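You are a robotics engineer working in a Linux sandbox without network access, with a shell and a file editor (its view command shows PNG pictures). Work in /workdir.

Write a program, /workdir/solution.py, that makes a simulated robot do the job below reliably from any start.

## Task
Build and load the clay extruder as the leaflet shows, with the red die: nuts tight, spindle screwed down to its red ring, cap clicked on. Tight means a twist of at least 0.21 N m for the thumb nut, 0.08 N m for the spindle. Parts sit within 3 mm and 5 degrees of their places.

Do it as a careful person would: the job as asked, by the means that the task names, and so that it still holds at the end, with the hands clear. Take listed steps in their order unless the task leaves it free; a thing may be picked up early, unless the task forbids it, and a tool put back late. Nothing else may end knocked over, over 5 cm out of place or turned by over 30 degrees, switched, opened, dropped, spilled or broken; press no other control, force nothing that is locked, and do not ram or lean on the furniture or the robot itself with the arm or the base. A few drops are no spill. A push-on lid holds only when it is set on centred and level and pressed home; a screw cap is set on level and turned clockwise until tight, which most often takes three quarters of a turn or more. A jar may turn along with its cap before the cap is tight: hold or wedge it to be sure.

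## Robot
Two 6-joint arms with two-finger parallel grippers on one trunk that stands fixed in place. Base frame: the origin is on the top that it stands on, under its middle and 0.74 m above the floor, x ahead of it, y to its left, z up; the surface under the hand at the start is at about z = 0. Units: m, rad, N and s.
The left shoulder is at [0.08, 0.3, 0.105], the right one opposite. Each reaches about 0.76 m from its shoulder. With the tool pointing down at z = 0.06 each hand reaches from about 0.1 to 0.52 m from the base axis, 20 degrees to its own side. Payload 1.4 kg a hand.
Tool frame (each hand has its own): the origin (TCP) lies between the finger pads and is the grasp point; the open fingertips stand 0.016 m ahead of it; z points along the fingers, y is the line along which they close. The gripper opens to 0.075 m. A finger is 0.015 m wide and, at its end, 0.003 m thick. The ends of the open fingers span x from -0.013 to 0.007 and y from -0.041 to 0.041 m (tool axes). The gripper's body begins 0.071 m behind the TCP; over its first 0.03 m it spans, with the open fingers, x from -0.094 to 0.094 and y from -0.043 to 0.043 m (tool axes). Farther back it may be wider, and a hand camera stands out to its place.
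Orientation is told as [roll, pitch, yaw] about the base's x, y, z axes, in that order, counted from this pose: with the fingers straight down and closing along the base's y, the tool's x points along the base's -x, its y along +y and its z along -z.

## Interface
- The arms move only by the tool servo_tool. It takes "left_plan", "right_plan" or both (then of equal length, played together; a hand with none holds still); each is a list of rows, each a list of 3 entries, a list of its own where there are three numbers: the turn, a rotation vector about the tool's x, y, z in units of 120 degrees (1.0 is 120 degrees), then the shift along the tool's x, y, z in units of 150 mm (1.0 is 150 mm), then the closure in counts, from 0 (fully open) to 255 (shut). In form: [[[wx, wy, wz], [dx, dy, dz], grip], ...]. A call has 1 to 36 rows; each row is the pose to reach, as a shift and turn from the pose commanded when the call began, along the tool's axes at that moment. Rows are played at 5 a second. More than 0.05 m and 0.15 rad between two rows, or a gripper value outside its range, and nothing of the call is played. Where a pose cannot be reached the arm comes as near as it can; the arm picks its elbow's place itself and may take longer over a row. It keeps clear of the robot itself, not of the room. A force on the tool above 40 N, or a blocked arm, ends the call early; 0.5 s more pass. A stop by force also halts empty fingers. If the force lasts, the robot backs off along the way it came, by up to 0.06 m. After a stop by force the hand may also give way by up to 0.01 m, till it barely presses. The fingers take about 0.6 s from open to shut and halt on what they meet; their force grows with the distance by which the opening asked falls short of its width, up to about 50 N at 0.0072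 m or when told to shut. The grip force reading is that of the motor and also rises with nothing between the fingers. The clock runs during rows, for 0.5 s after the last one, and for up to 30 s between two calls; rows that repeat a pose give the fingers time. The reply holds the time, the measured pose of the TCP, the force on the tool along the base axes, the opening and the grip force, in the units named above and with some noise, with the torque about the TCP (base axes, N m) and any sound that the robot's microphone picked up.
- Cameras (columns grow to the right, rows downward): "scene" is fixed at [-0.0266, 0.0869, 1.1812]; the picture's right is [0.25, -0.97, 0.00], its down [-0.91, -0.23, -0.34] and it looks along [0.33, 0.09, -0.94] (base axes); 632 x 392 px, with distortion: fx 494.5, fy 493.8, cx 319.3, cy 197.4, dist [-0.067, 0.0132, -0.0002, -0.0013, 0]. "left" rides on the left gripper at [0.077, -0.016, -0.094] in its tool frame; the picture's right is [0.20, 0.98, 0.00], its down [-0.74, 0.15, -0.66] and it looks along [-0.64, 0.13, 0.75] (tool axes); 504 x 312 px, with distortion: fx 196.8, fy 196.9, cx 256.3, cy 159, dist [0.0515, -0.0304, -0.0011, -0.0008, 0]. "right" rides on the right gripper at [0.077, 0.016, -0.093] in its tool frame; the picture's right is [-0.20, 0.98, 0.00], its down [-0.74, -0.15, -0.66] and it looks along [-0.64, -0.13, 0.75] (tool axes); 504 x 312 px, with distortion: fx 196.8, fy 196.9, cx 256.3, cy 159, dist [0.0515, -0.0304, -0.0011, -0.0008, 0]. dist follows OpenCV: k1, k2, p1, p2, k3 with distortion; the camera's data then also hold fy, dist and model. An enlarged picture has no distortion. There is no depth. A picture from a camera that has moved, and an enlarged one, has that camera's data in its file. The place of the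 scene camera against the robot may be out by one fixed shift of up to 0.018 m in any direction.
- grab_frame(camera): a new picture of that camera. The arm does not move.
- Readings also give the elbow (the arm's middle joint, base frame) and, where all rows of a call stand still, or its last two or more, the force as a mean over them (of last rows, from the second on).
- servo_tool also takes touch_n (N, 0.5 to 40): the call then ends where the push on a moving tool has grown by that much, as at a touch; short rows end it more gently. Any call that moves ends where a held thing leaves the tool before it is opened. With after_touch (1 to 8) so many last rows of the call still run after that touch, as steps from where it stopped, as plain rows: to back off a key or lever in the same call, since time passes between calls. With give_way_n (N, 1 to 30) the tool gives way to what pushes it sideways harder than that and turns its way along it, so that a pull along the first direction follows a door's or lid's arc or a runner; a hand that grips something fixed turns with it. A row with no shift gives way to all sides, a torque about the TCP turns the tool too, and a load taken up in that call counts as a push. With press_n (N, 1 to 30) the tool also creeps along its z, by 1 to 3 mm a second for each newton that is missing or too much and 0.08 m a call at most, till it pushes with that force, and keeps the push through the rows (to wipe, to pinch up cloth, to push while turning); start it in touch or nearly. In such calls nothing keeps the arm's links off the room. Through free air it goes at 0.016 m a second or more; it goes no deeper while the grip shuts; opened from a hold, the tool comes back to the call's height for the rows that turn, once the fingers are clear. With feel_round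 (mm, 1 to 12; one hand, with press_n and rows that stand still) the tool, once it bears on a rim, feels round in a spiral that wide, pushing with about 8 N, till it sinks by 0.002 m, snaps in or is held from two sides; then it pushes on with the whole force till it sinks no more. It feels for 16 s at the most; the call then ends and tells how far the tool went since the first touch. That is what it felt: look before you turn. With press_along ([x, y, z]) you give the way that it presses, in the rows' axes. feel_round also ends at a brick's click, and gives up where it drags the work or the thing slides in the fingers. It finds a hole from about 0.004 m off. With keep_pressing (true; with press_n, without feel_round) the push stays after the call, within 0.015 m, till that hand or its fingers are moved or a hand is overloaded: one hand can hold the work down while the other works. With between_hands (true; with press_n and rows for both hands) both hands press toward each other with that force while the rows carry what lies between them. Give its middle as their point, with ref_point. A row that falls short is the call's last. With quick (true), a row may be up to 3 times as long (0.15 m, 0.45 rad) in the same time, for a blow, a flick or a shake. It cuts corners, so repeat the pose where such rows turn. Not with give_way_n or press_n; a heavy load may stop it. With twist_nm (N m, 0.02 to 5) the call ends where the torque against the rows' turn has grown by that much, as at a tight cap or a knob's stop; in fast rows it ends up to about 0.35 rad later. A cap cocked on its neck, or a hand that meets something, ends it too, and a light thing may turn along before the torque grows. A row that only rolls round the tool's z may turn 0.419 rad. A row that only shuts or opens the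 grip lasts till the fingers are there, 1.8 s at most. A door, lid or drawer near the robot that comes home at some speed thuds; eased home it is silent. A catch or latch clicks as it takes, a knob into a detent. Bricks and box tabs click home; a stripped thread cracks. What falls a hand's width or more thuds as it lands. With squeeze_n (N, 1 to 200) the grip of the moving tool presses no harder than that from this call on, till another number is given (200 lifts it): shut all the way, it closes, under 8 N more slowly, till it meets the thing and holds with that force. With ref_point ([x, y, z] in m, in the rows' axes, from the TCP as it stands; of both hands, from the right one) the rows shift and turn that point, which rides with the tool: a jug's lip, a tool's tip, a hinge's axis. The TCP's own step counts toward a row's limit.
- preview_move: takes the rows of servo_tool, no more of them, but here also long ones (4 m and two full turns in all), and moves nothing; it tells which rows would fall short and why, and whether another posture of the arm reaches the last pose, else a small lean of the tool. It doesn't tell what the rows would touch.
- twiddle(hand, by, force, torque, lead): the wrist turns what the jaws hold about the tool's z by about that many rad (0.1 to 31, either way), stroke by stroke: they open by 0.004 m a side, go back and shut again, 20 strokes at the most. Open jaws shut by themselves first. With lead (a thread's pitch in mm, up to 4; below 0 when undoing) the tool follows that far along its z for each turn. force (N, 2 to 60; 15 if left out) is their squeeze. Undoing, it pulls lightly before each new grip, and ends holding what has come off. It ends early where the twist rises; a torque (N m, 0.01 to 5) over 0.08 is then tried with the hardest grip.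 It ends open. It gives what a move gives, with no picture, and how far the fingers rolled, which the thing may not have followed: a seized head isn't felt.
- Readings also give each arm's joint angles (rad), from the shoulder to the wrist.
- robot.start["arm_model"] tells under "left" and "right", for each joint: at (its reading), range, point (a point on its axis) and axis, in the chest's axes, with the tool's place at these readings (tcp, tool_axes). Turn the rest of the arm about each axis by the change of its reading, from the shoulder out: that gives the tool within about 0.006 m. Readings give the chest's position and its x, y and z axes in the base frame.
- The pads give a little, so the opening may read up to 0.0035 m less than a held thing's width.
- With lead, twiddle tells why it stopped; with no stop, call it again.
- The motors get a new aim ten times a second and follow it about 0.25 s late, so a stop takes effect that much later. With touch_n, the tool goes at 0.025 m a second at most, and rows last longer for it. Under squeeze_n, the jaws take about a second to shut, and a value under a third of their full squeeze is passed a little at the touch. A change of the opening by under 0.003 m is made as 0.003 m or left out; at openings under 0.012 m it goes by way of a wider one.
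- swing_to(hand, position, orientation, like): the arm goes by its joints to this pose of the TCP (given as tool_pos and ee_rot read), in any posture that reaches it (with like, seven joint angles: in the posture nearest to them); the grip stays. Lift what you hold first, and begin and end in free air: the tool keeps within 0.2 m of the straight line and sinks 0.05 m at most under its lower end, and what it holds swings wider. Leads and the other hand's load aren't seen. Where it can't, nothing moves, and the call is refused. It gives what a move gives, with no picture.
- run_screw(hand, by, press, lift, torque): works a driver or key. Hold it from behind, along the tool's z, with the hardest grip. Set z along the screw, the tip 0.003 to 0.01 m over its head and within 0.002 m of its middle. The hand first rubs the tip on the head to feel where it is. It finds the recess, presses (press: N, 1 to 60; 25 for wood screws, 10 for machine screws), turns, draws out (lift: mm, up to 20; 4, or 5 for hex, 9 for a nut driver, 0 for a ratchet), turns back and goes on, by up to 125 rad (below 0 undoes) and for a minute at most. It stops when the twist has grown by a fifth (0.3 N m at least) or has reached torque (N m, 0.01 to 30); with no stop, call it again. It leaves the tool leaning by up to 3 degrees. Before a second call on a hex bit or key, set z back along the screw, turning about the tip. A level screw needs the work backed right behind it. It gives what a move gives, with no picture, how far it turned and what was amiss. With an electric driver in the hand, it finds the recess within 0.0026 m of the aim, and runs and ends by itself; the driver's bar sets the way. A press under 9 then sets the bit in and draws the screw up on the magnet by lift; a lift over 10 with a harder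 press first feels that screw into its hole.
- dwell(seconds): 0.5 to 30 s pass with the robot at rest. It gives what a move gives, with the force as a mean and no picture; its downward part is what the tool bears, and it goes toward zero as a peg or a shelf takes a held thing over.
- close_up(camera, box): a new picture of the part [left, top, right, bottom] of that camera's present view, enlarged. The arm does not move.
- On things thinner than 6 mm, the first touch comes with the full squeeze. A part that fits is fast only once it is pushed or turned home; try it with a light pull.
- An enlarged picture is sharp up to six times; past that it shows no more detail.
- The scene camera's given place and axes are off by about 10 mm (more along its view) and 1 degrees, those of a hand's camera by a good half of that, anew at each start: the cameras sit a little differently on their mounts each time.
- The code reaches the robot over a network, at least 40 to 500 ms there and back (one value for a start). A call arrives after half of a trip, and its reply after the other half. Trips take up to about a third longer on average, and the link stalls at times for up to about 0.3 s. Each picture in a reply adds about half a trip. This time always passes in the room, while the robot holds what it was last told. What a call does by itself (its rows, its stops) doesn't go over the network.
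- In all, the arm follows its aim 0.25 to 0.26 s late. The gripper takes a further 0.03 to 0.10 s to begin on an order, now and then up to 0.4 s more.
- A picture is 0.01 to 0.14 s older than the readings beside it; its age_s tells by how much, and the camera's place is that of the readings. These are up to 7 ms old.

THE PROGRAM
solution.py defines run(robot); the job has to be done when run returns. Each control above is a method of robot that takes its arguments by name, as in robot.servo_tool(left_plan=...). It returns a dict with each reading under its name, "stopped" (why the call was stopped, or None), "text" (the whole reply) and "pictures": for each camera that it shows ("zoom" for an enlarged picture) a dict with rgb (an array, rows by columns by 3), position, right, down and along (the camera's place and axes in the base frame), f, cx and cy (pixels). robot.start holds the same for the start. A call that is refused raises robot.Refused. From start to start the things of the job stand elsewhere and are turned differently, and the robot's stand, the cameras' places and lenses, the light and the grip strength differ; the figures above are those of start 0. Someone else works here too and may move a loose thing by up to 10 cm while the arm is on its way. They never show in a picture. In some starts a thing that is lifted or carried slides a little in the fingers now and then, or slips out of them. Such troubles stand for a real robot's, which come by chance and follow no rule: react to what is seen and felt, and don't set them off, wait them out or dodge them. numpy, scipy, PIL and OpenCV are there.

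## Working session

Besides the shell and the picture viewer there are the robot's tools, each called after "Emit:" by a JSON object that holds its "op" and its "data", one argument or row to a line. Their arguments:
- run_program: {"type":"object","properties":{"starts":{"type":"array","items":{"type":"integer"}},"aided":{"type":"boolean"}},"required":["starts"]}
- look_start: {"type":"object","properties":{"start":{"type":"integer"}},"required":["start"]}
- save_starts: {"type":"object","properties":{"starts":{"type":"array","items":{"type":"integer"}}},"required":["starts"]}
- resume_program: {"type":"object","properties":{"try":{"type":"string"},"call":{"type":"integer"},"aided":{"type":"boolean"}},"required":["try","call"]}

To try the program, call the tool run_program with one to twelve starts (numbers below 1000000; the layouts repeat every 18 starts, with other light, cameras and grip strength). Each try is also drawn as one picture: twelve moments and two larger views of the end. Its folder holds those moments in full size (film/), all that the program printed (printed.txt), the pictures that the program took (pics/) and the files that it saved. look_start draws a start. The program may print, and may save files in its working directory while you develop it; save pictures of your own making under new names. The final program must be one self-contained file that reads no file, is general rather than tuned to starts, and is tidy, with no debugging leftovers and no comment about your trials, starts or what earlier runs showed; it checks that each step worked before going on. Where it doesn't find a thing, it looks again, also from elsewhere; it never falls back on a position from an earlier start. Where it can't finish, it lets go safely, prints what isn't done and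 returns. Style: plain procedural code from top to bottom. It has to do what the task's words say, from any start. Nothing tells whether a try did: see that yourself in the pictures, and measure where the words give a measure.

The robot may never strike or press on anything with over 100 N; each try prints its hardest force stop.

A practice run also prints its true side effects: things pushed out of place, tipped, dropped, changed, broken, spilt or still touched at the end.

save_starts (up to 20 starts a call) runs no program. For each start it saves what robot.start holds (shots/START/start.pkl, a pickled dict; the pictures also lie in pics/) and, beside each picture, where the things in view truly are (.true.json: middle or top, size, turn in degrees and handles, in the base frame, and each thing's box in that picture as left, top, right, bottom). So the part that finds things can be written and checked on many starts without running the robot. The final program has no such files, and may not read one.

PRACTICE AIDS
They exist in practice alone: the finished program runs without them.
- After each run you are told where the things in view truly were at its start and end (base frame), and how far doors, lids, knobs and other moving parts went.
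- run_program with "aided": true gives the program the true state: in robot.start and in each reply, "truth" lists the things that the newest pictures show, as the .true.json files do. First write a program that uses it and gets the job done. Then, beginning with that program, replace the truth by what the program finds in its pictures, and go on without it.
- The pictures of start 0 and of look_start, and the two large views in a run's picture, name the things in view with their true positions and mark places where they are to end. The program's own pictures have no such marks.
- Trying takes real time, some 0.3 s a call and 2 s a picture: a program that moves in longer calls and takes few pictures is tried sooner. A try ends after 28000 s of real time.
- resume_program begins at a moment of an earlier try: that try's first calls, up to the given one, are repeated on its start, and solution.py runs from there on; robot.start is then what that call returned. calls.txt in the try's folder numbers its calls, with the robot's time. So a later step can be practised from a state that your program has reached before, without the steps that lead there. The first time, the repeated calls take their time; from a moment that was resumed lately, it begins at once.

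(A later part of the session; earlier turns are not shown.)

View /tmp/m.png

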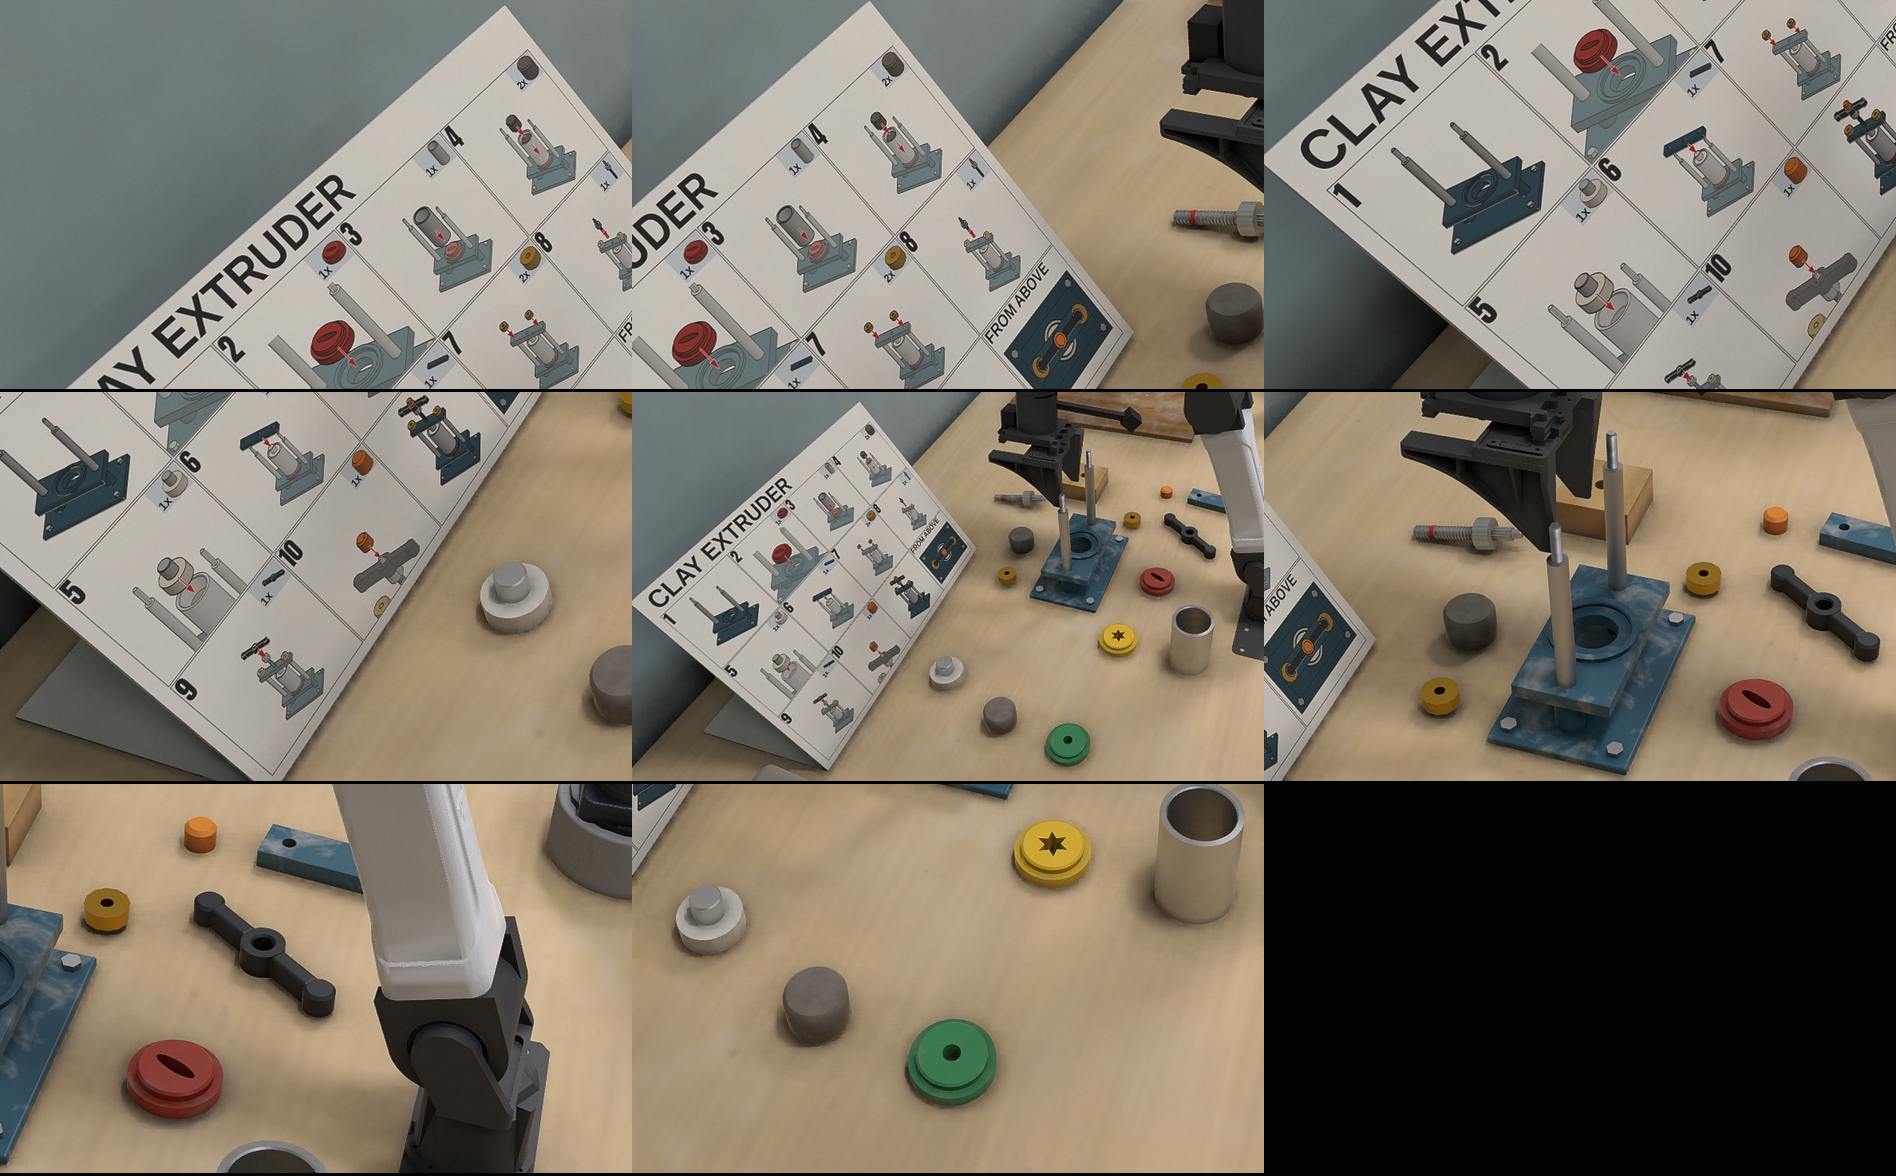

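View /workdir/runs/002_start7/film.png

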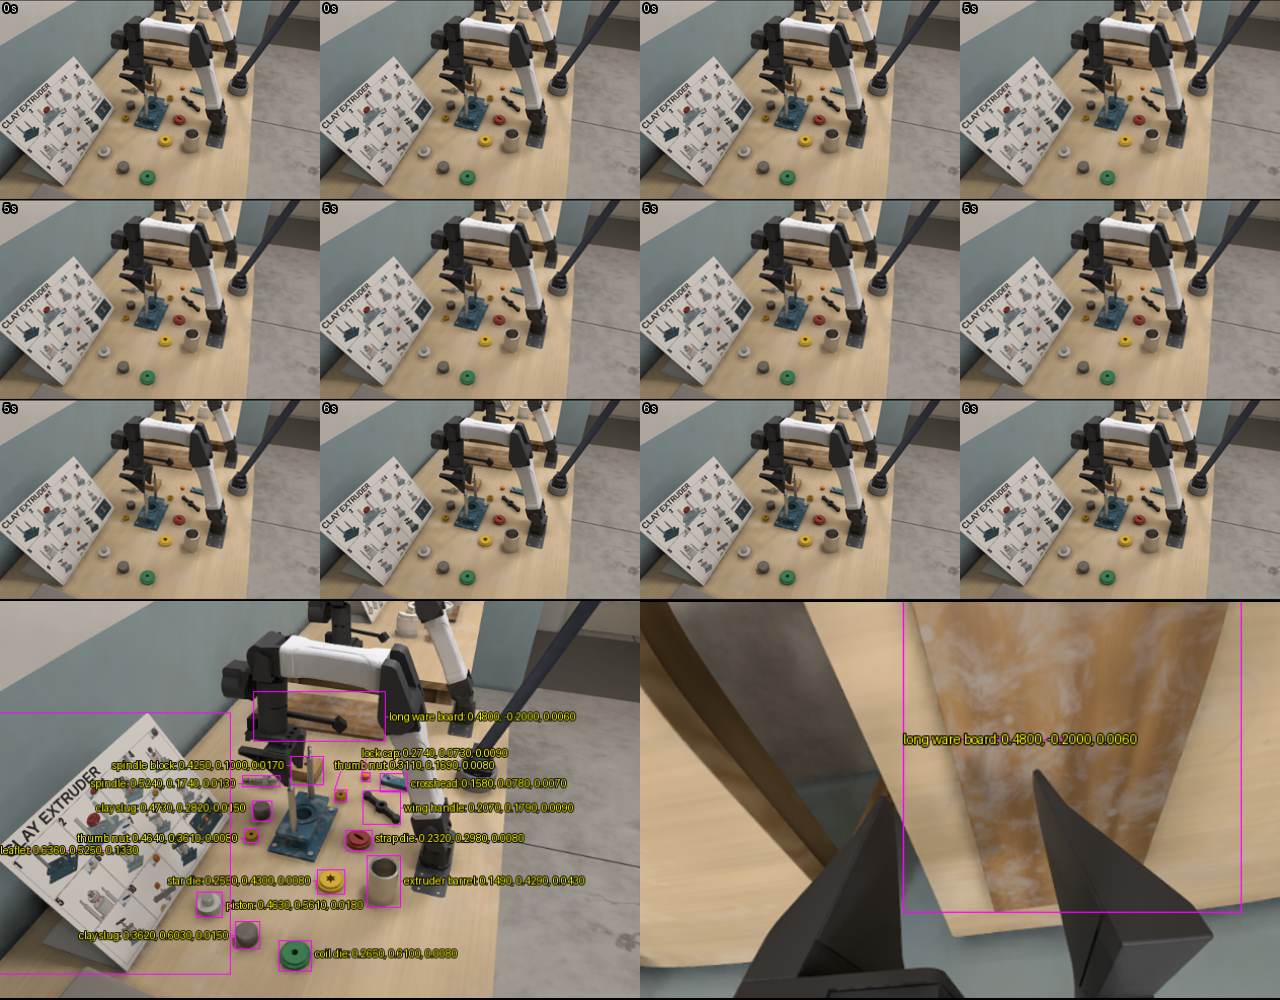

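```bash
cd /workdir; cat > solution.py <<'E'
def run(robot):
    # start 11: leaflet x 135..305, y 0..135
    for (x,y) in [(165,28),(215,35),(275,45),(165,70),(225,80),(280,85),(175,100),(235,110)]:
        r=robot.close_up(camera='scene', box=[x-42,max(y-26,0),x+42,y+26])
    for (x,y) in [(380,305),(380,172),(340,130),(360,220)]:
        r=robot.close_up(camera='scene', box=[x-42,max(y-26,0),x+42,y+26])
E
python3 -c "
import json
for s in range(18):
    d=json.load(open(f'/workdir/shots/{s}/pics/000_scene.json')); print(s,d['position'],d['along'],d['f'],d['dist'])
for s in range(18):
    d=json.load(open(f'/workdir/shots/{s}/pics/000_left.json')); print(s,d['position'],d['f'],d['cx'],d['cy'],d['dist'])
"
```

```text
0 [-0.0266, 0.0869, 1.1812] [0.3314, 0.0855, -0.9396] 494.5 [-0.067, 0.0132, -0.0002, -0.0013, 0]
1 [-0.0526, -0.4261, 1.427] [0.2236, 0.1509, -0.9629] 455.6 [-0.067, 0.0132, -0.0002, -0.0013, 0]
2 [-0.1685, 0.4303, 1.5307] [0.2693, -0.0686, -0.9606] 494.5 [-0.067, 0.0132, -0.0002, -0.0013, 0]
3 [0.0652, -0.4133, 1.1318] [0.1274, 0.2055, -0.9703] 353.8 [-0.067, 0.0132, -0.0002, -0.0013, 0]
4 [0.0653, -0.2435, 1.1864] [0.1648, 0.0057, -0.9863] 453.7 [-0.067, 0.0132, -0.0002, -0.0013, 0]
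5 [-0.0419, -0.2011, 1.1169] [0.258, 0.0584, -0.9644] 382.5 [-0.067, 0.0132, -0.0002, -0.0013, 0]
6 [0.0285, 0.1455, 1.2287] [0.2104, 0.0433, -0.9767] 435.6 [-0.067, 0.0132, -0.0002, -0.0013, 0]
7 [0.0941, 1.0101, 0.7697] [0.2387, -0.7182, -0.6536] 466.4 [-0.067, 0.0132, -0.0002, -0.0013, 0]
8 [-0.003, 0.1075, 1.1781] [0.2801, 0.0869, -0.956] 450.3 [-0.067, 0.0132, -0.0002, -0.0013, 0]
9 [0.0164, 0.1455, 1.0814] [0.2167, -0.3062, -0.927] 494.5 [-0.067, 0.0132, -0.0002, -0.0013, 0]
10 [-0.1442, -0.3912, 1.4086] [0.3323, 0.1603, -0.9294] 494.5 [-0.067, 0.0132, -0.0002, -0.0013, 0]
11 [-0.0097, 0.1983, 1.1807] [0.2762, 0.0285, -0.9607] 494.5 [-0.067, 0.0132, -0.0002, -0.0013, 0]
12 [0.1093, 0.0249, 1.1046] [0.1004, -0.1351, -0.9857] 448.8 [-0.067, 0.0132, -0.0002, -0.0013, 0]
13 [0.0334, 0.0078, 1.2016] [0.2478, 0.2593, -0.9335] 429.7 [-0.067, 0.0132, -0.0002, -0.0013, 0]
14 [0.0177, 0.0669, 1.2369] [0.2785, 0.1748, -0.9444] 435.3 [-0.067, 0.0132, -0.0002, -0.0013, 0]
15 [-0.0504, 0.0369, 1.0494] [0.3222, -0.0837, -0.943] 402.8 [-0.067, 0.0132, -0.0002, -0.0013, 0]
16 [0.0734, 0.0411, 1.102] [0.2652, -0.2411, -0.9336] 486.7 [-0.067, 0.0132, -0.0002, -0.0013, 0]
17 [-0.0165, -0.1169, 1.1861] [0.2832, 0.339, -0.8972] 429.4 [-0.067, 0.0132, -0.0002, -0.0013, 0]
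0 [0.3236, 0.2852, 0.2118] 196.8 256.3 159.0 [0.0515, -0.0304, -0.0011, -0.0008, 0]
1 [0.3231, 0.2791, 0.2158] 196.8 256.3 159.0 [0.0515, -0.0304, -0.0011, -0.0008, 0]
2 [0.1115, 0.6062, 0.2023] 196.8 256.3 159.0 [0.0515, -0.0304, -0.0011, -0.0008, 0]
3 [0.3191, 0.2795, 0.2087] 196.8 256.3 159.0 [0.0515, -0.0304, -0.0011, -0.0008, 0]
4 [0.3168, 0.2786, 0.2066] 196.8 256.3 159.0 [0.0515, -0.0304, -0.0011, -0.0008, 0]
5 [0.3216, 0.279, 0.2182] 196.8 256.3 159.0 [0.0515, -0.0304, -0.0011, -0.0008, 0]
6 [0.1078, 0.608, 0.2054] 196.8 256.3 159.0 [0.0515, -0.0304, -0.0011, -0.0008, 0]
7 [0.2894, 0.2821, 0.2614] 196.8 256.3 159.0 [0.0515, -0.0304, -0.0011, -0.0008, 0]
8 [0.1125, 0.6114, 0.2059] 196.8 256.3 159.0 [0.0515, -0.0304, -0.0011, -0.0008, 0]
9 [0.3231, 0.2784, 0.2095] 196.8 256.3 159.0 [0.0515, -0.0304, -0.0011, -0.0008, 0]
10 [0.3216, 0.2766, 0.21] 196.8 256.3 159.0 [0.0515, -0.0304, -0.0011, -0.0008, 0]
11 [0.3213, 0.2783, 0.2053] 196.8 256.3 159.0 [0.0515, -0.0304, -0.0011, -0.0008, 0]
12 [0.322, 0.2774, 0.209] 196.8 256.3 159.0 [0.0515, -0.0304, -0.0011, -0.0008, 0]
13 [0.2694, 0.2743, 0.2821] 196.8 256.3 159.0 [0.0515, -0.0304, -0.0011, -0.0008, 0]
14 [0.1128, 0.6126, 0.1979] 196.8 256.3 159.0 [0.0515, -0.0304, -0.0011, -0.0008, 0]
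15 [0.3227, 0.2779, 0.2183] 196.8 256.3 159.0 [0.0515, -0.0304, -0.0011, -0.0008, 0]
16 [0.3193, 0.2792, 0.2125] 196.8 256.3 159.0 [0.0515, -0.0304, -0.0011, -0.0008, 0]
17 [0.1103, 0.6111, 0.2038] 196.8 256.3 159.0 [0.0515, -0.0304, -0.0011, -0.0008, 0]
```

Emit:
{"op": "run_program", "data": {
  "starts": [11]
}}

```text
start 11: the program ran to its end; ended at 1 s after 12 calls; force stops 0; side effects: none; picture: runs/003_start11/film.png
truly, at the start (base frame, m): strap die middle [0.397, 0.634, 0.008], turned 106.0 degrees; extruder barrel middle [0.451, 0.451, 0.043], turned 35.0 degrees; clay slug middle [0.358, 0.188, 0.015], turned -84.0 degrees; clay slug middle [0.144, 0.447, 0.015], turned -115.0 degrees; piston middle [0.446, 0.344, 0.018], turned 48.0 degrees; crosshead middle [0.525, 0.215, 0.007], turned -164.0 degrees; wing handle middle [0.268, 0.262, 0.009], turned -116.0 degrees; thumb nut middle [0.338, 0.125, 0.008], turned -62.0 degrees; thumb nut middle [0.239, 0.126, 0.008], turned -156.0 degrees; spindle middle [0.09, 0.077, 0.012], turned 126.0 degrees; lock cap middle [0.415, 0.169, 0.009], turned -12.0 degrees; long ware board middle [0.48, -0.2, 0.006], turned -88.0 degrees; spindle block middle [0.425, 0.1, 0.017], turned -90.0 degrees; star die middle [0.255, 0.43, 0.008], turned -70.0 degrees; leaflet middle [0.634, 0.529, 0.133], turned -97.0 degrees; coil die middle [0.265, 0.61, 0.008], turned -70.0 degrees
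truly, at the end (base frame, m): strap die middle [0.397, 0.634, 0.008], turned 106.0 degrees; extruder barrel middle [0.451, 0.451, 0.043], turned 35.0 degrees; clay slug middle [0.358, 0.188, 0.015], turned -84.0 degrees; clay slug middle [0.144, 0.447, 0.015], turned -115.0 degrees; piston middle [0.446, 0.344, 0.018], turned 48.0 degrees; crosshead middle [0.525, 0.215, 0.007], turned -164.0 degrees; wing handle middle [0.268, 0.262, 0.009], turned -116.0 degrees; thumb nut middle [0.338, 0.125, 0.008], turned -62.0 degrees; thumb nut middle [0.239, 0.126, 0.008], turned -156.0 degrees; spindle middle [0.09, 0.077, 0.012], turned 126.0 degrees; lock cap middle [0.415, 0.169, 0.009], turned -12.0 degrees; long ware board middle [0.48, -0.2, 0.006], turned -88.0 degrees; spindle block middle [0.425, 0.1, 0.017], turned -90.0 degrees; star die middle [0.255, 0.43, 0.008], turned -70.0 degrees; leaflet middle [0.634, 0.529, 0.133], turned -97.0 degrees; coil die middle [0.265, 0.61, 0.008], turned -70.0 degrees
```

```bash
cd /workdir; mkdir -p tools; cat > tools/mont.py <<'E'
import sys
from PIL import Image, ImageDraw
def mont(files,out='/tmp/m.png',cols=3,scale=1.0):
    ims=[Image.open(p).convert('RGB') for p in files]
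    w=int(max(i.width for i in ims)*scale);h=int(max(i.height for i in ims)*scale)
    rows=(len(ims)+cols-1)//cols
    W=Image.new('RGB',(w*min(cols,len(ims)),h*rows))
    for k,(i,p) in enumerate(zip(ims,files)):
        i=i.resize((int(i.width*scale),int(i.height*scale)),Image.LANCZOS)
        ImageDraw.Draw(i).text((3,3),p.split('/')[-1][:-4],fill=(255,255,0))
        W.paste(i,(w*(k%cols),h*(k//cols)))
    W.save(out)
if __name__=='__main__':
    mont(sys.argv[3:],cols=int(sys.argv[1]),scale=float(sys.argv[2]))
E
python3 tools/mont.py 3 1 runs/003_start11/pics/*zoom.png
```

```text
(no output)
```

View /tmp/m.png

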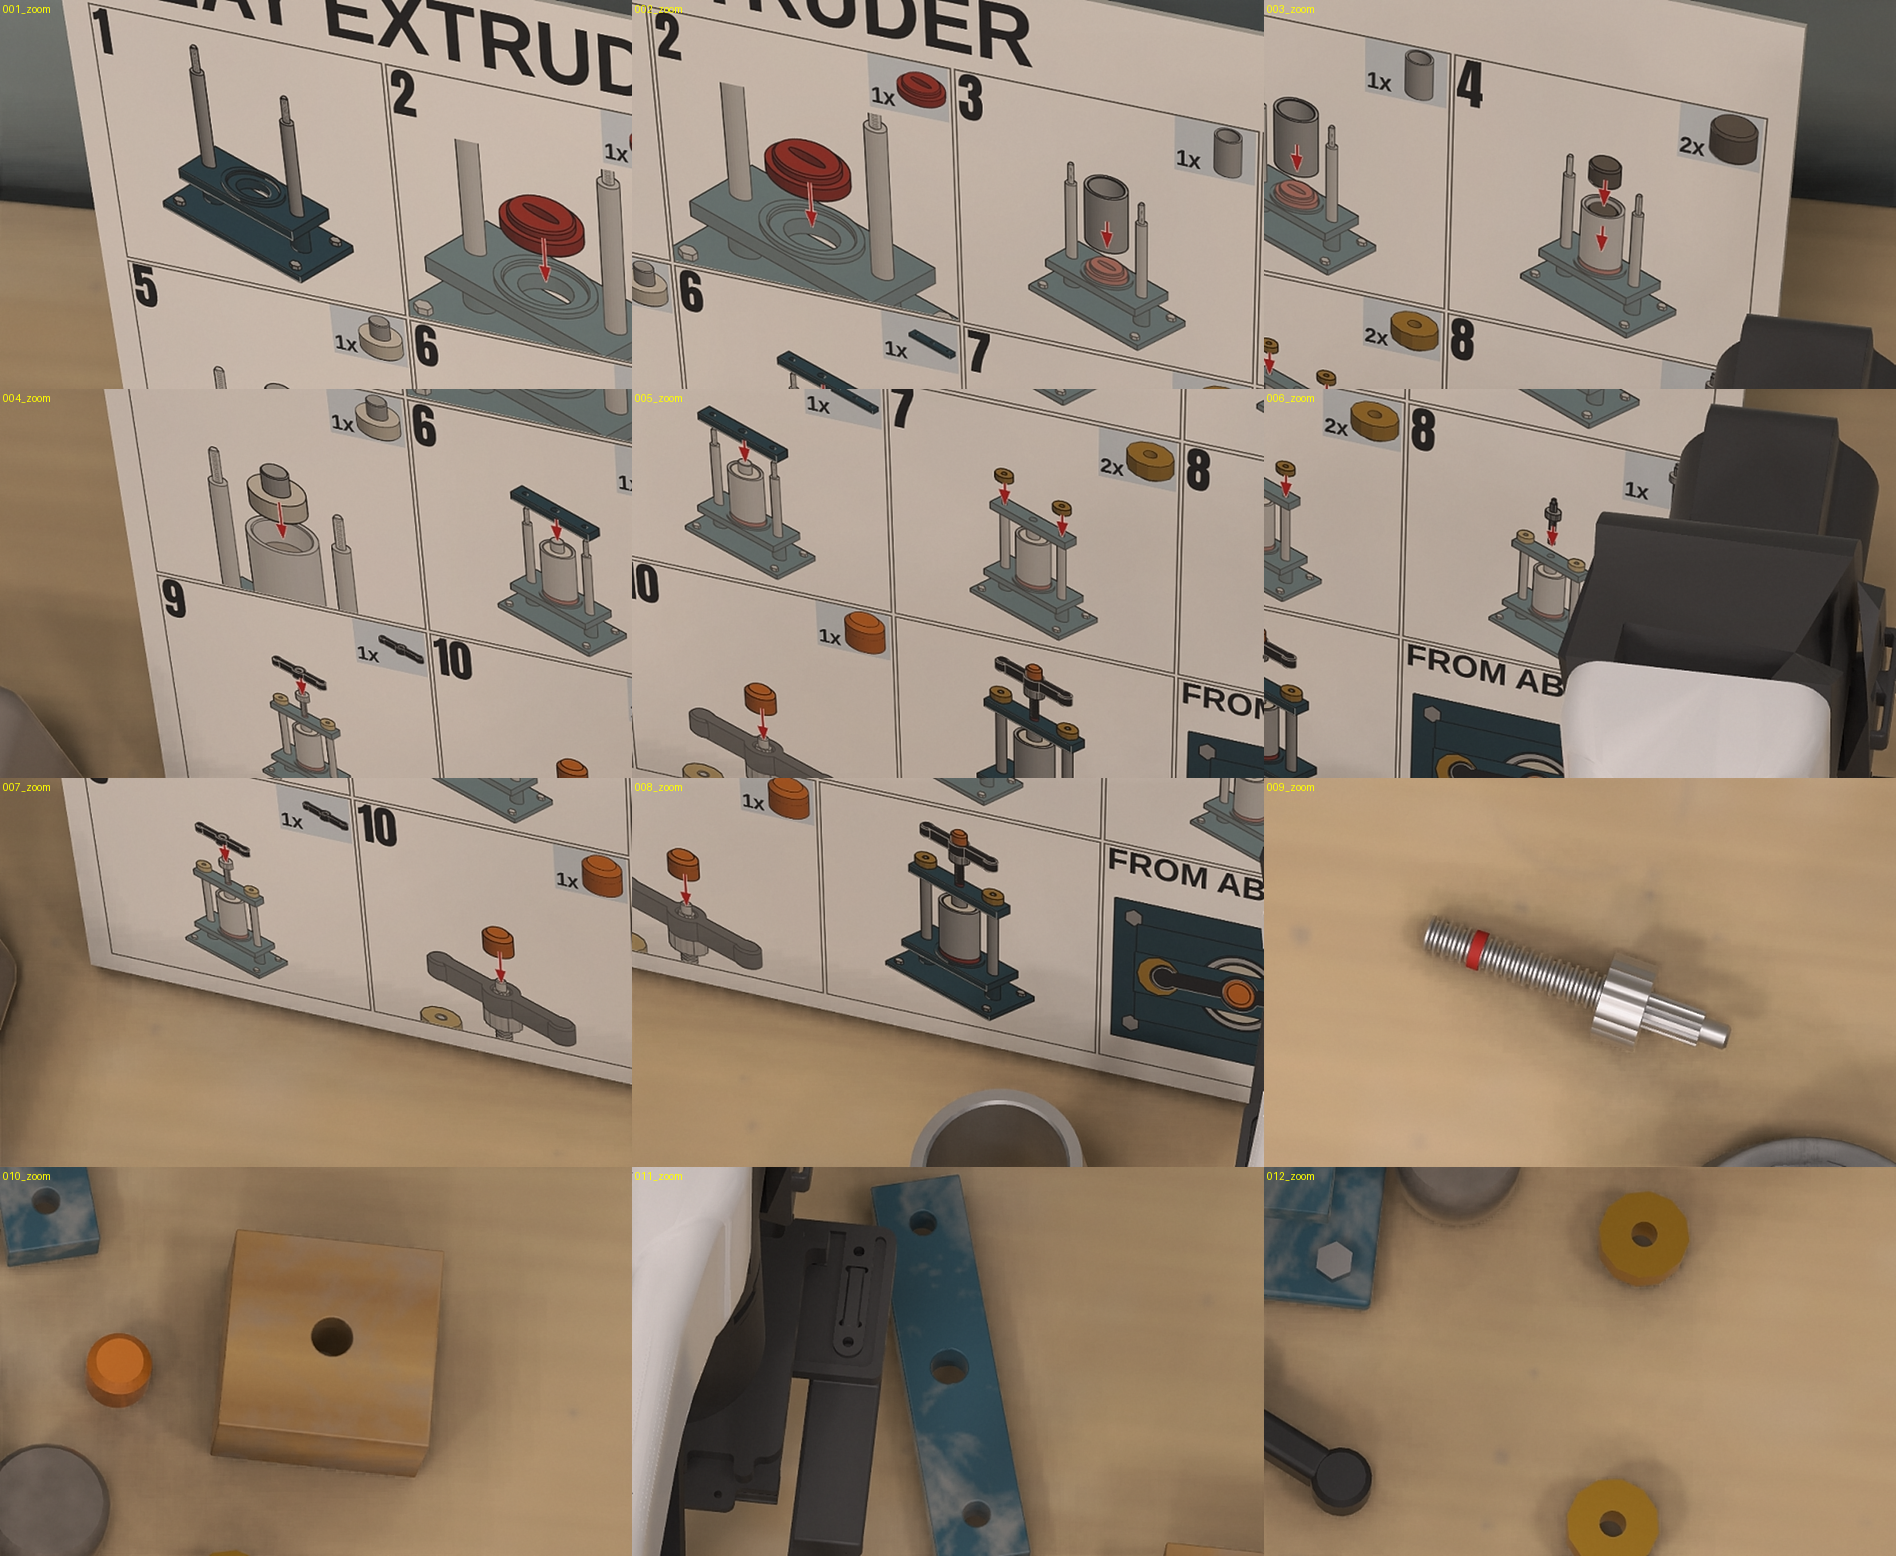

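```bash
cd /workdir
cat > /tmp/k.py <<'E'
import pickle,numpy as np
np.set_printoptions(precision=4,suppress=True,linewidth=150)
for s in range(18):
    d=pickle.load(open(f'/workdir/shots/{s}/start.pkl','rb'))
    print(s,d['left_tool_pos'],d['left_ee_rot'],d['right_tool_pos'],d['right_ee_rot'],d['chest position'])
from scipy.spatial.transform import Rotation as Ro
def fk(m,q):
    R=np.eye(3);t=np.zeros(3);pts=[];ax=[]
    for i in [0,1,3,4,5,6]:
        a=np.array(m['axis'][i]);a/=np.linalg.norm(a);p=np.array(m['point'][i])
        pts.append(R@p+t);ax.append(R@a)
        Q=Ro.from_rotvec(a*(q[i]-m['at'][i])).as_matrix()
        t=t+R@(p-Q@p);R=R@Q
    return R@np.array(m['tcp'])+t,R@np.array(m['tool_axes']).T,np.array(pts),np.array(ax)
for s in [0,2,7]:
  d=pickle.load(open(f'/workdir/shots/{s}/start.pkl','rb'))
  for h in ['left','right']:
    p,R,pts,ax=fk(d['arm_model'][h],[0,0,0,np.pi/2,np.pi/2,np.pi/2,0])
    print(s,h,p,R.ravel());print(pts.ravel());print(ax.ravel())
E
python3 /tmp/k.py
```

```text
0 [0.3986, 0.3024, 0.1166] [0.012, 0.029, 0.014] [0.3965, -0.2953, 0.1261] [0.016, 0.03, 0.017] [-0.0001, 0.0, 0.1048]
1 [0.3982, 0.2942, 0.1219] [-0.012, 0.011, 0.009] [0.398, -0.2988, 0.1281] [0.011, 0.011, 0.012] [0.0, -0.0001, 0.1051]
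2 [0.1882, 0.6235, 0.1133] [0.009, -0.023, 0.021] [0.3971, -0.2941, 0.1255] [0.012, 0.021, -0.009] [-0.0, 0.0001, 0.1051]
3 [0.3967, 0.2937, 0.1149] [-0.014, 0.012, 0.005] [0.3984, -0.3028, 0.1233] [-0.016, 0.012, 0.011] [0.0002, -0.0001, 0.1048]
4 [0.3973, 0.2936, 0.116] [-0.016, 0.014, 0.01] [0.3983, -0.2938, 0.1236] [0.016, 0.012, -0.007] [0.0, 0.0, 0.1051]
5 [0.399, 0.2937, 0.1247] [-0.014, 0.005, 0.011] [0.3975, -0.2949, 0.1311] [0.011, -0.011, -0.007] [-0.0001, 0.0001, 0.105]
6 [0.1848, 0.6271, 0.1126] [0.028, 0.002, 0.019] [0.3977, -0.294, 0.1211] [0.012, 0.021, -0.007] [0.0, 0.0001, 0.1049]
7 [0.3731, 0.3104, 0.1775] [0.124, -0.078, 0.026] [0.3986, -0.2935, 0.1214] [0.016, 0.019, -0.005] [-0.0, 0.0001, 0.1051]
8 [0.1879, 0.6297, 0.1127] [0.005, 0.005, 0.019] [0.3985, -0.2939, 0.1211] [0.016, 0.018, -0.009] [0.0001, -0.0001, 0.105]
9 [0.3987, 0.2934, 0.1159] [-0.013, 0.007, 0.007] [0.1573, -0.5376, 0.1241] [0.007, 0.016, -0.013] [0.0001, 0.0, 0.1052]
10 [0.3981, 0.2927, 0.1158] [-0.016, 0.011, 0.009] [0.3985, -0.294, 0.1234] [0.012, 0.013, -0.007] [0.0001, -0.0, 0.105]
11 [0.3979, 0.2948, 0.1108] [-0.016, 0.016, 0.012] [0.3985, -0.2928, 0.1211] [0.014, 0.016, -0.007] [0.0002, 0.0001, 0.1051]
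12 [0.3979, 0.2936, 0.1152] [-0.014, 0.009, 0.008] [0.16, -0.5377, 0.1236] [0.005, 0.014, -0.016] [-0.0, 0.0002, 0.105]
13 [0.3452, 0.3126, 0.1948] [0.089, -0.047, 0.164] [0.3985, -0.2942, 0.1215] [0.012, 0.019, -0.007] [0.0, 0.0002, 0.1049]
14 [0.1881, 0.6306, 0.1052] [0.007, 0.005, 0.021] [0.3988, -0.2933, 0.122] [0.014, 0.016, -0.009] [-0.0001, 0.0001, 0.1051]
15 [0.3982, 0.2932, 0.1244] [-0.012, 0.009, 0.007] [0.1584, -0.5396, 0.1317] [-0.002, 0.014, -0.014] [0.0001, 0.0, 0.105]
16 [0.3953, 0.2932, 0.1179] [-0.016, 0.019, 0.004] [0.1624, -0.5406, 0.1211] [0.005, 0.004, -0.012] [-0.0001, -0.0001, 0.105]
17 [0.1864, 0.6286, 0.1106] [0.01, 0.005, 0.019] [0.3979, -0.2943, 0.1215] [0.012, 0.019, -0.01] [-0.0001, -0.0002, 0.1051]
0 left [0.281  0.3    0.0837] [-1.      0.0001  0.      0.0001  1.      0.0001 -0.0001  0.     -1.    ]
[ 0.06    0.3    -0.0409  0.08    0.3    -0.      0.08    0.3     0.2641  0.3249  0.3     0.3241  0.3644  0.3     0.25    0.325   0.3     0.2147]
[ 0.      0.     -1.     -0.      1.      0.     -0.      1.      0.     -0.      1.     -0.      1.      0.      0.     -0.     -0.0001  1.    ]
0 right [ 0.281  -0.3     0.0837] [-1.      0.0001 -0.0001  0.0001  1.     -0.0001  0.0001 -0.0001 -1.    ]
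[ 0.06   -0.3    -0.0409  0.08   -0.3     0.      0.08   -0.3     0.264   0.325  -0.3     0.324   0.3645 -0.3     0.25    0.325  -0.3     0.2147]
[ 0.      0.      1.      0.      1.      0.      0.      1.      0.      0.      1.      0.     -1.      0.      0.0001 -0.0001 -0.0001 -1.    ]
2 left [0.281  0.3    0.0837] [-1.      0.     -0.      0.      1.     -0.     -0.     -0.0001 -1.    ]
[ 0.06    0.3    -0.0409  0.08    0.2999  0.      0.08    0.3     0.264   0.325   0.3     0.324   0.3645  0.3     0.25    0.3251  0.3     0.2147]
[ 0.      0.     -1.      0.0001  1.      0.      0.0001  1.      0.      0.0001  1.     -0.      1.     -0.0001 -0.0001  0.      0.      1.    ]
2 right [ 0.281  -0.3     0.0837] [-1.      0.0001 -0.      0.      1.      0.0001  0.      0.0001 -1.    ]
[ 0.06   -0.3    -0.0409  0.08   -0.3     0.      0.08   -0.3     0.264   0.325  -0.3     0.324   0.3645 -0.3     0.25    0.325  -0.3     0.2147]
[ 0.      0.      1.      0.0001  1.      0.      0.0001  1.      0.      0.0001  1.      0.     -1.      0.0001  0.     -0.      0.0001 -1.    ]
7 left [0.281  0.3    0.0837] [-1.      0.      0.0001  0.      1.     -0.0001 -0.     -0.0001 -1.    ]
[ 0.06    0.3    -0.0409  0.08    0.2999 -0.      0.08    0.3     0.264   0.325   0.2999  0.324   0.3645  0.3     0.25    0.3251  0.3     0.2147]
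[-0.0001 -0.0001 -1.      0.0001  1.     -0.0001  0.0001  1.     -0.0001  0.0001  1.     -0.0001  1.     -0.      0.     -0.0001  0.0001  1.    ]
7 right [ 0.281  -0.3     0.0837] [-1.     -0.     -0.     -0.      1.     -0.0001  0.     -0.0001 -1.    ]
[ 0.06   -0.3    -0.0409  0.08   -0.3     0.      0.0799 -0.3     0.2641  0.325  -0.3     0.324   0.3644 -0.2999  0.25    0.325  -0.3     0.2147]
[ 0.0001  0.0001  1.     -0.      1.     -0.0001 -0.      1.     -0.0001 -0.      1.     -0.0001 -1.     -0.0001 -0.     -0.     -0.0001 -1.    ]
```

```bash
cd /workdir; cat > solution.py <<'E'
import numpy as np, time
from scipy.spatial.transform import Rotation as Ro
np.set_printoptions(precision=4,suppress=True,linewidth=170)
R0=np.diag([-1.,1,-1])
def pose(r,h='left'):
    return np.array(r[h+'_tool_pos']), Ro.from_euler('xyz',r[h+'_ee_rot']).as_matrix()@R0
def run(robot):
    t0=time.time()
    r=robot.servo_tool(left_plan=[[[0,0,0],[0,0,0],0]]*2)
    print(r['text']);print(r.keys(),r['pictures'].keys(),time.time()-t0)
    print({k:type(v) for k,v in r.items()}, r['left_tool_pos'])
    r=robot.swing_to(hand='left',position=[0.33,0.56,0.14],orientation=[0,0,0.7])
    print(r['text'],time.time()-t0)
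    Rc=Ro.from_euler('z',0.7).as_matrix()@R0
    pc=np.array([0.33,0.56,0.14])
    def mv(d,n=2,hold=0):
        nonlocal pc
        d=np.array(d,float)
        rows=[[[0,0,0],list(Rc.T@d*min(1,(k+1)/n)/0.15),0] for k in range(n+hold)]
        r=robot.servo_tool(left_plan=rows)
        pc=pc+d
        p,R=pose(r)
        print('d',d*1000,'err',(p-pc)*1000,'rot',np.degrees(Ro.from_matrix(R@Rc.T).as_rotvec()).round(2),'F',r['left_wrist_force'],r['left_torque'],r['time'],round(time.time()-t0,1),r['stopped'])
        return r
    mv([0,0,0])
    for ax in range(3):
        e=np.eye(3)[ax]
        for s in [-0.03,0.003,0.003,0.003,0.003,0.003,0.003,0.012,-0.003,-0.003,-0.003,-0.003,-0.003,0.015]:
            r=mv(e*s)
    print(r['text'])
    r=robot.dwell(seconds=3);print(r['text'])
    r=robot.preview_move(left_plan=[[[0,0,0],[0,0,-1],0]]);print(r['text'])
    t=time.time()
    r=robot.grab_frame(camera='left');print(r['text'],r.keys(),time.time()-t)
    t=time.time()
    r=robot.close_up(camera='left',box=[200,120,300,190]);print(r['text'],r['pictures']['zoom']['rgb'].shape,time.time()-t)
    print({k:v for k,v in r['pictures']['zoom'].items() if k!='rgb'})
E
```

```text
(no output)
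```

Emit:
{"op": "run_program", "data": {
  "starts": [2]
}}

```text
start 2: the program crashed; ended at 1 s after 2 calls; force stops 0; side effects: none; picture: runs/004_start2/film.png
truly, at the start (base frame, m): strap die middle [0.124, 0.472, 0.008], turned 78.0 degrees; extruder barrel middle [0.462, 0.355, 0.043], turned -130.0 degrees; clay slug middle [0.481, 0.197, 0.015], turned 161.0 degrees; clay slug middle [0.421, 0.54, 0.015], turned 60.0 degrees; piston middle [0.39, 0.443, 0.018], turned 134.0 degrees; crosshead middle [0.2, 0.082, 0.007], turned -30.0 degrees; wing handle middle [0.195, 0.252, 0.009], turned 11.0 degrees; thumb nut middle [0.401, -0.053, 0.008], turned -60.0 degrees; thumb nut middle [0.498, 0.135, 0.008], turned 173.0 degrees; spindle middle [0.47, 0.032, 0.013], turned 49.0 degrees; lock cap middle [0.349, -0.047, 0.009], turned 28.0 degrees; coil die middle [0.265, 0.61, 0.008], turned -70.0 degrees; long ware board middle [0.48, -0.2, 0.006], turned -88.0 degrees; star die middle [0.255, 0.43, 0.008], turned -70.0 degrees; bagged clay middle [0.45, 0.85, 0.043], turned -94.0 degrees; spindle block middle [0.425, 0.1, 0.017], turned -90.0 degrees
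truly, at the end (base frame, m): strap die middle [0.124, 0.472, 0.008], turned 78.0 degrees; extruder barrel middle [0.462, 0.355, 0.043], turned -130.0 degrees; clay slug middle [0.481, 0.197, 0.015], turned 161.0 degrees; clay slug middle [0.421, 0.54, 0.015], turned 60.0 degrees; piston middle [0.39, 0.443, 0.018], turned 134.0 degrees; crosshead middle [0.2, 0.082, 0.007], turned -30.0 degrees; wing handle middle [0.195, 0.252, 0.009], turned 11.0 degrees; thumb nut middle [0.401, -0.053, 0.008], turned -60.0 degrees; thumb nut middle [0.498, 0.135, 0.008], turned 173.0 degrees; spindle middle [0.47, 0.032, 0.013], turned 49.0 degrees; lock cap middle [0.349, -0.047, 0.009], turned 28.0 degrees; coil die middle [0.265, 0.61, 0.008], turned -70.0 degrees; long ware board middle [0.48, -0.2, 0.006], turned -88.0 degrees; star die middle [0.255, 0.43, 0.008], turned -70.0 degrees; bagged clay middle [0.45, 0.85, 0.043], turned -94.0 degrees; spindle block middle [0.425, 0.1, 0.017], turned -90.0 degrees
81, 0.353]
right_tool_pos: [0.397, -0.2938, 0.1255]
right_ee_rot: [0.012, 0.021, -0.007]
right_wrist_force: [0.1, -0.7, 0.1]
right_mean force: [0.14, 0.1, -0.08]
right_torque: [0.02, -0.02, -0.01]
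right_finger_gap: 0.0749
right_grip_force: 0.1
right_joint angles: [0.01, 0.449, 0.0, 1.274, 1.438, 1.559, 0.017]
right_elbow: [0.195, -0.299, 0.3429]
left joints allow a turn about the tool's z of: [0.873, -3.316]
chest position: [-0.0, 0.0001, 0.1051]
chest axes: [[1.0, 0.0, 0.0], [0.0, 1.0, 0.0], [0.0, 0.0, 1.0]]
dict_keys(['stopped', 'text', 'time', 'left_tool_pos', 'left_ee_rot', 'left_wrist_force', 'left_mean force', 'left_torque', 'left_finger_gap', 'left_grip_force', 'left_joint angles', 'left_elbow', 'right_tool_pos', 'right_ee_rot', 'right_wrist_force', 'right_mean force', 'right_torque', 'right_finger_gap', 'right_grip_force', 'right_joint angles', 'right_elbow', "left joints allow a turn about the tool's z of", 'chest position', 'chest axes', 'pictures']) dict_keys([]) 0.2079932689666748
{'stopped': <class 'NoneType'>, 'text': <class 'str'>, 'time': <class 'float'>, 'left_tool_pos': <class 'list'>, 'left_ee_rot': <class 'list'>, 'left_wrist_force': <class 'list'>, 'left_mean force': <class 'list'>, 'left_torque': <class 'list'>, 'left_finger_gap': <class 'float'>, 'left_grip_force': <class 'float'>, 'left_joint angles': <class 'list'>, 'left_elbow': <class 'list'>, 'right_tool_pos': <class 'list'>, 'right_ee_rot': <class 'list'>, 'right_wrist_force': <class 'list'>, 'right_mean force': <class 'list'>, 'right_torque': <class 'list'>, 'right_finger_gap': <class 'float'>, 'right_grip_force': <class 'float'>, 'right_joint angles': <class 'list'>, 'right_elbow': <class 'list'>, "left joints allow a turn about the tool's z of": <class 'list'>, 'chest position': <class 'list'>, 'chest axes': <class 'list'>, 'pictures': <class 'dict'>} [0.188, 0.6236, 0.1133]
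Traceback (most recent call last):
  File "solution.py", line 12, in run
    r=robot.swing_to(hand='left',position=[0.33,0.56,0.14],orientation=[0,0,0.7])
Refused: it found no way there; nothing moved
```

```bash
cd /workdir; cat runs/*start2/printed.txt; ls runs/*start2/pics | head
```

```text
time: 1.0
left_tool_pos: [0.188, 0.6236, 0.1133]
left_ee_rot: [0.009, -0.023, 0.021]
left_wrist_force: [0.6, 0.0, 0.9]
left_mean force: [0.17, -0.12, 0.15]
left_torque: [-0.04, 0.0, -0.01]
left_finger_gap: 0.0749
left_grip_force: 0.1
left_joint angles: [-1.091, 0.349, 0.0, 1.456, 1.318, 1.555, -1.07]
left_elbow: [0.1111, 0.3981, 0.353]
right_tool_pos: [0.397, -0.2938, 0.1255]
right_ee_rot: [0.012, 0.021, -0.007]
right_wrist_force: [0.1, -0.7, 0.1]
right_mean force: [0.14, 0.1, -0.08]
right_torque: [0.02, -0.02, -0.01]
right_finger_gap: 0.0749
right_grip_force: 0.1
right_joint angles: [0.01, 0.449, 0.0, 1.274, 1.438, 1.559, 0.017]
right_elbow: [0.195, -0.299, 0.3429]
left joints allow a turn about the tool's z of: [0.873, -3.316]
chest position: [-0.0, 0.0001, 0.1051]
chest axes: [[1.0, 0.0, 0.0], [0.0, 1.0, 0.0], [0.0, 0.0, 1.0]]
dict_keys(['stopped', 'text', 'time', 'left_tool_pos', 'left_ee_rot', 'left_wrist_force', 'left_mean force', 'left_torque', 'left_finger_gap', 'left_grip_force', 'left_joint angles', 'left_elbow', 'right_tool_pos', 'right_ee_rot', 'right_wrist_force', 'right_mean force', 'right_torque', 'right_finger_gap', 'right_grip_force', 'right_joint angles', 'right_elbow', "left joints allow a turn about the tool's z of", 'chest position', 'chest axes', 'pictures']) dict_keys([]) 0.2079932689666748
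{'stopped': <class 'NoneType'>, 'text': <class 'str'>, 'time': <class 'float'>, 'left_tool_pos': <class 'list'>, 'left_ee_rot': <class 'list'>, 'left_wrist_force': <class 'list'>, 'left_mean force': <class 'list'>, 'left_torque': <class 'list'>, 'left_finger_gap': <class 'float'>, 'left_grip_force': <class 'float'>, 'left_joint angles': <class 'list'>, 'left_elbow': <class 'list'>, 'right_tool_pos': <class 'list'>, 'right_ee_rot': <class 'list'>, 'right_wrist_force': <class 'list'>, 'right_mean force': <class 'list'>, 'right_torque': <class 'list'>, 'right_finger_gap': <class 'float'>, 'right_grip_force': <class 'float'>, 'right_joint angles': <class 'list'>, 'right_elbow': <class 'list'>, "left joints allow a turn about the tool's z of": <class 'list'>, 'chest position': <class 'list'>, 'chest axes': <class 'list'>, 'pictures': <class 'dict'>} [0.188, 0.6236, 0.1133]
Traceback (most recent call last):
  File "solution.py", line 12, in run
    r=robot.swing_to(hand='left',position=[0.33,0.56,0.14],orientation=[0,0,0.7])
Refused: it found no way there; nothing moved
000_left.json
000_left.png
000_right.json
000_right.png
000_scene.json
000_scene.png
```

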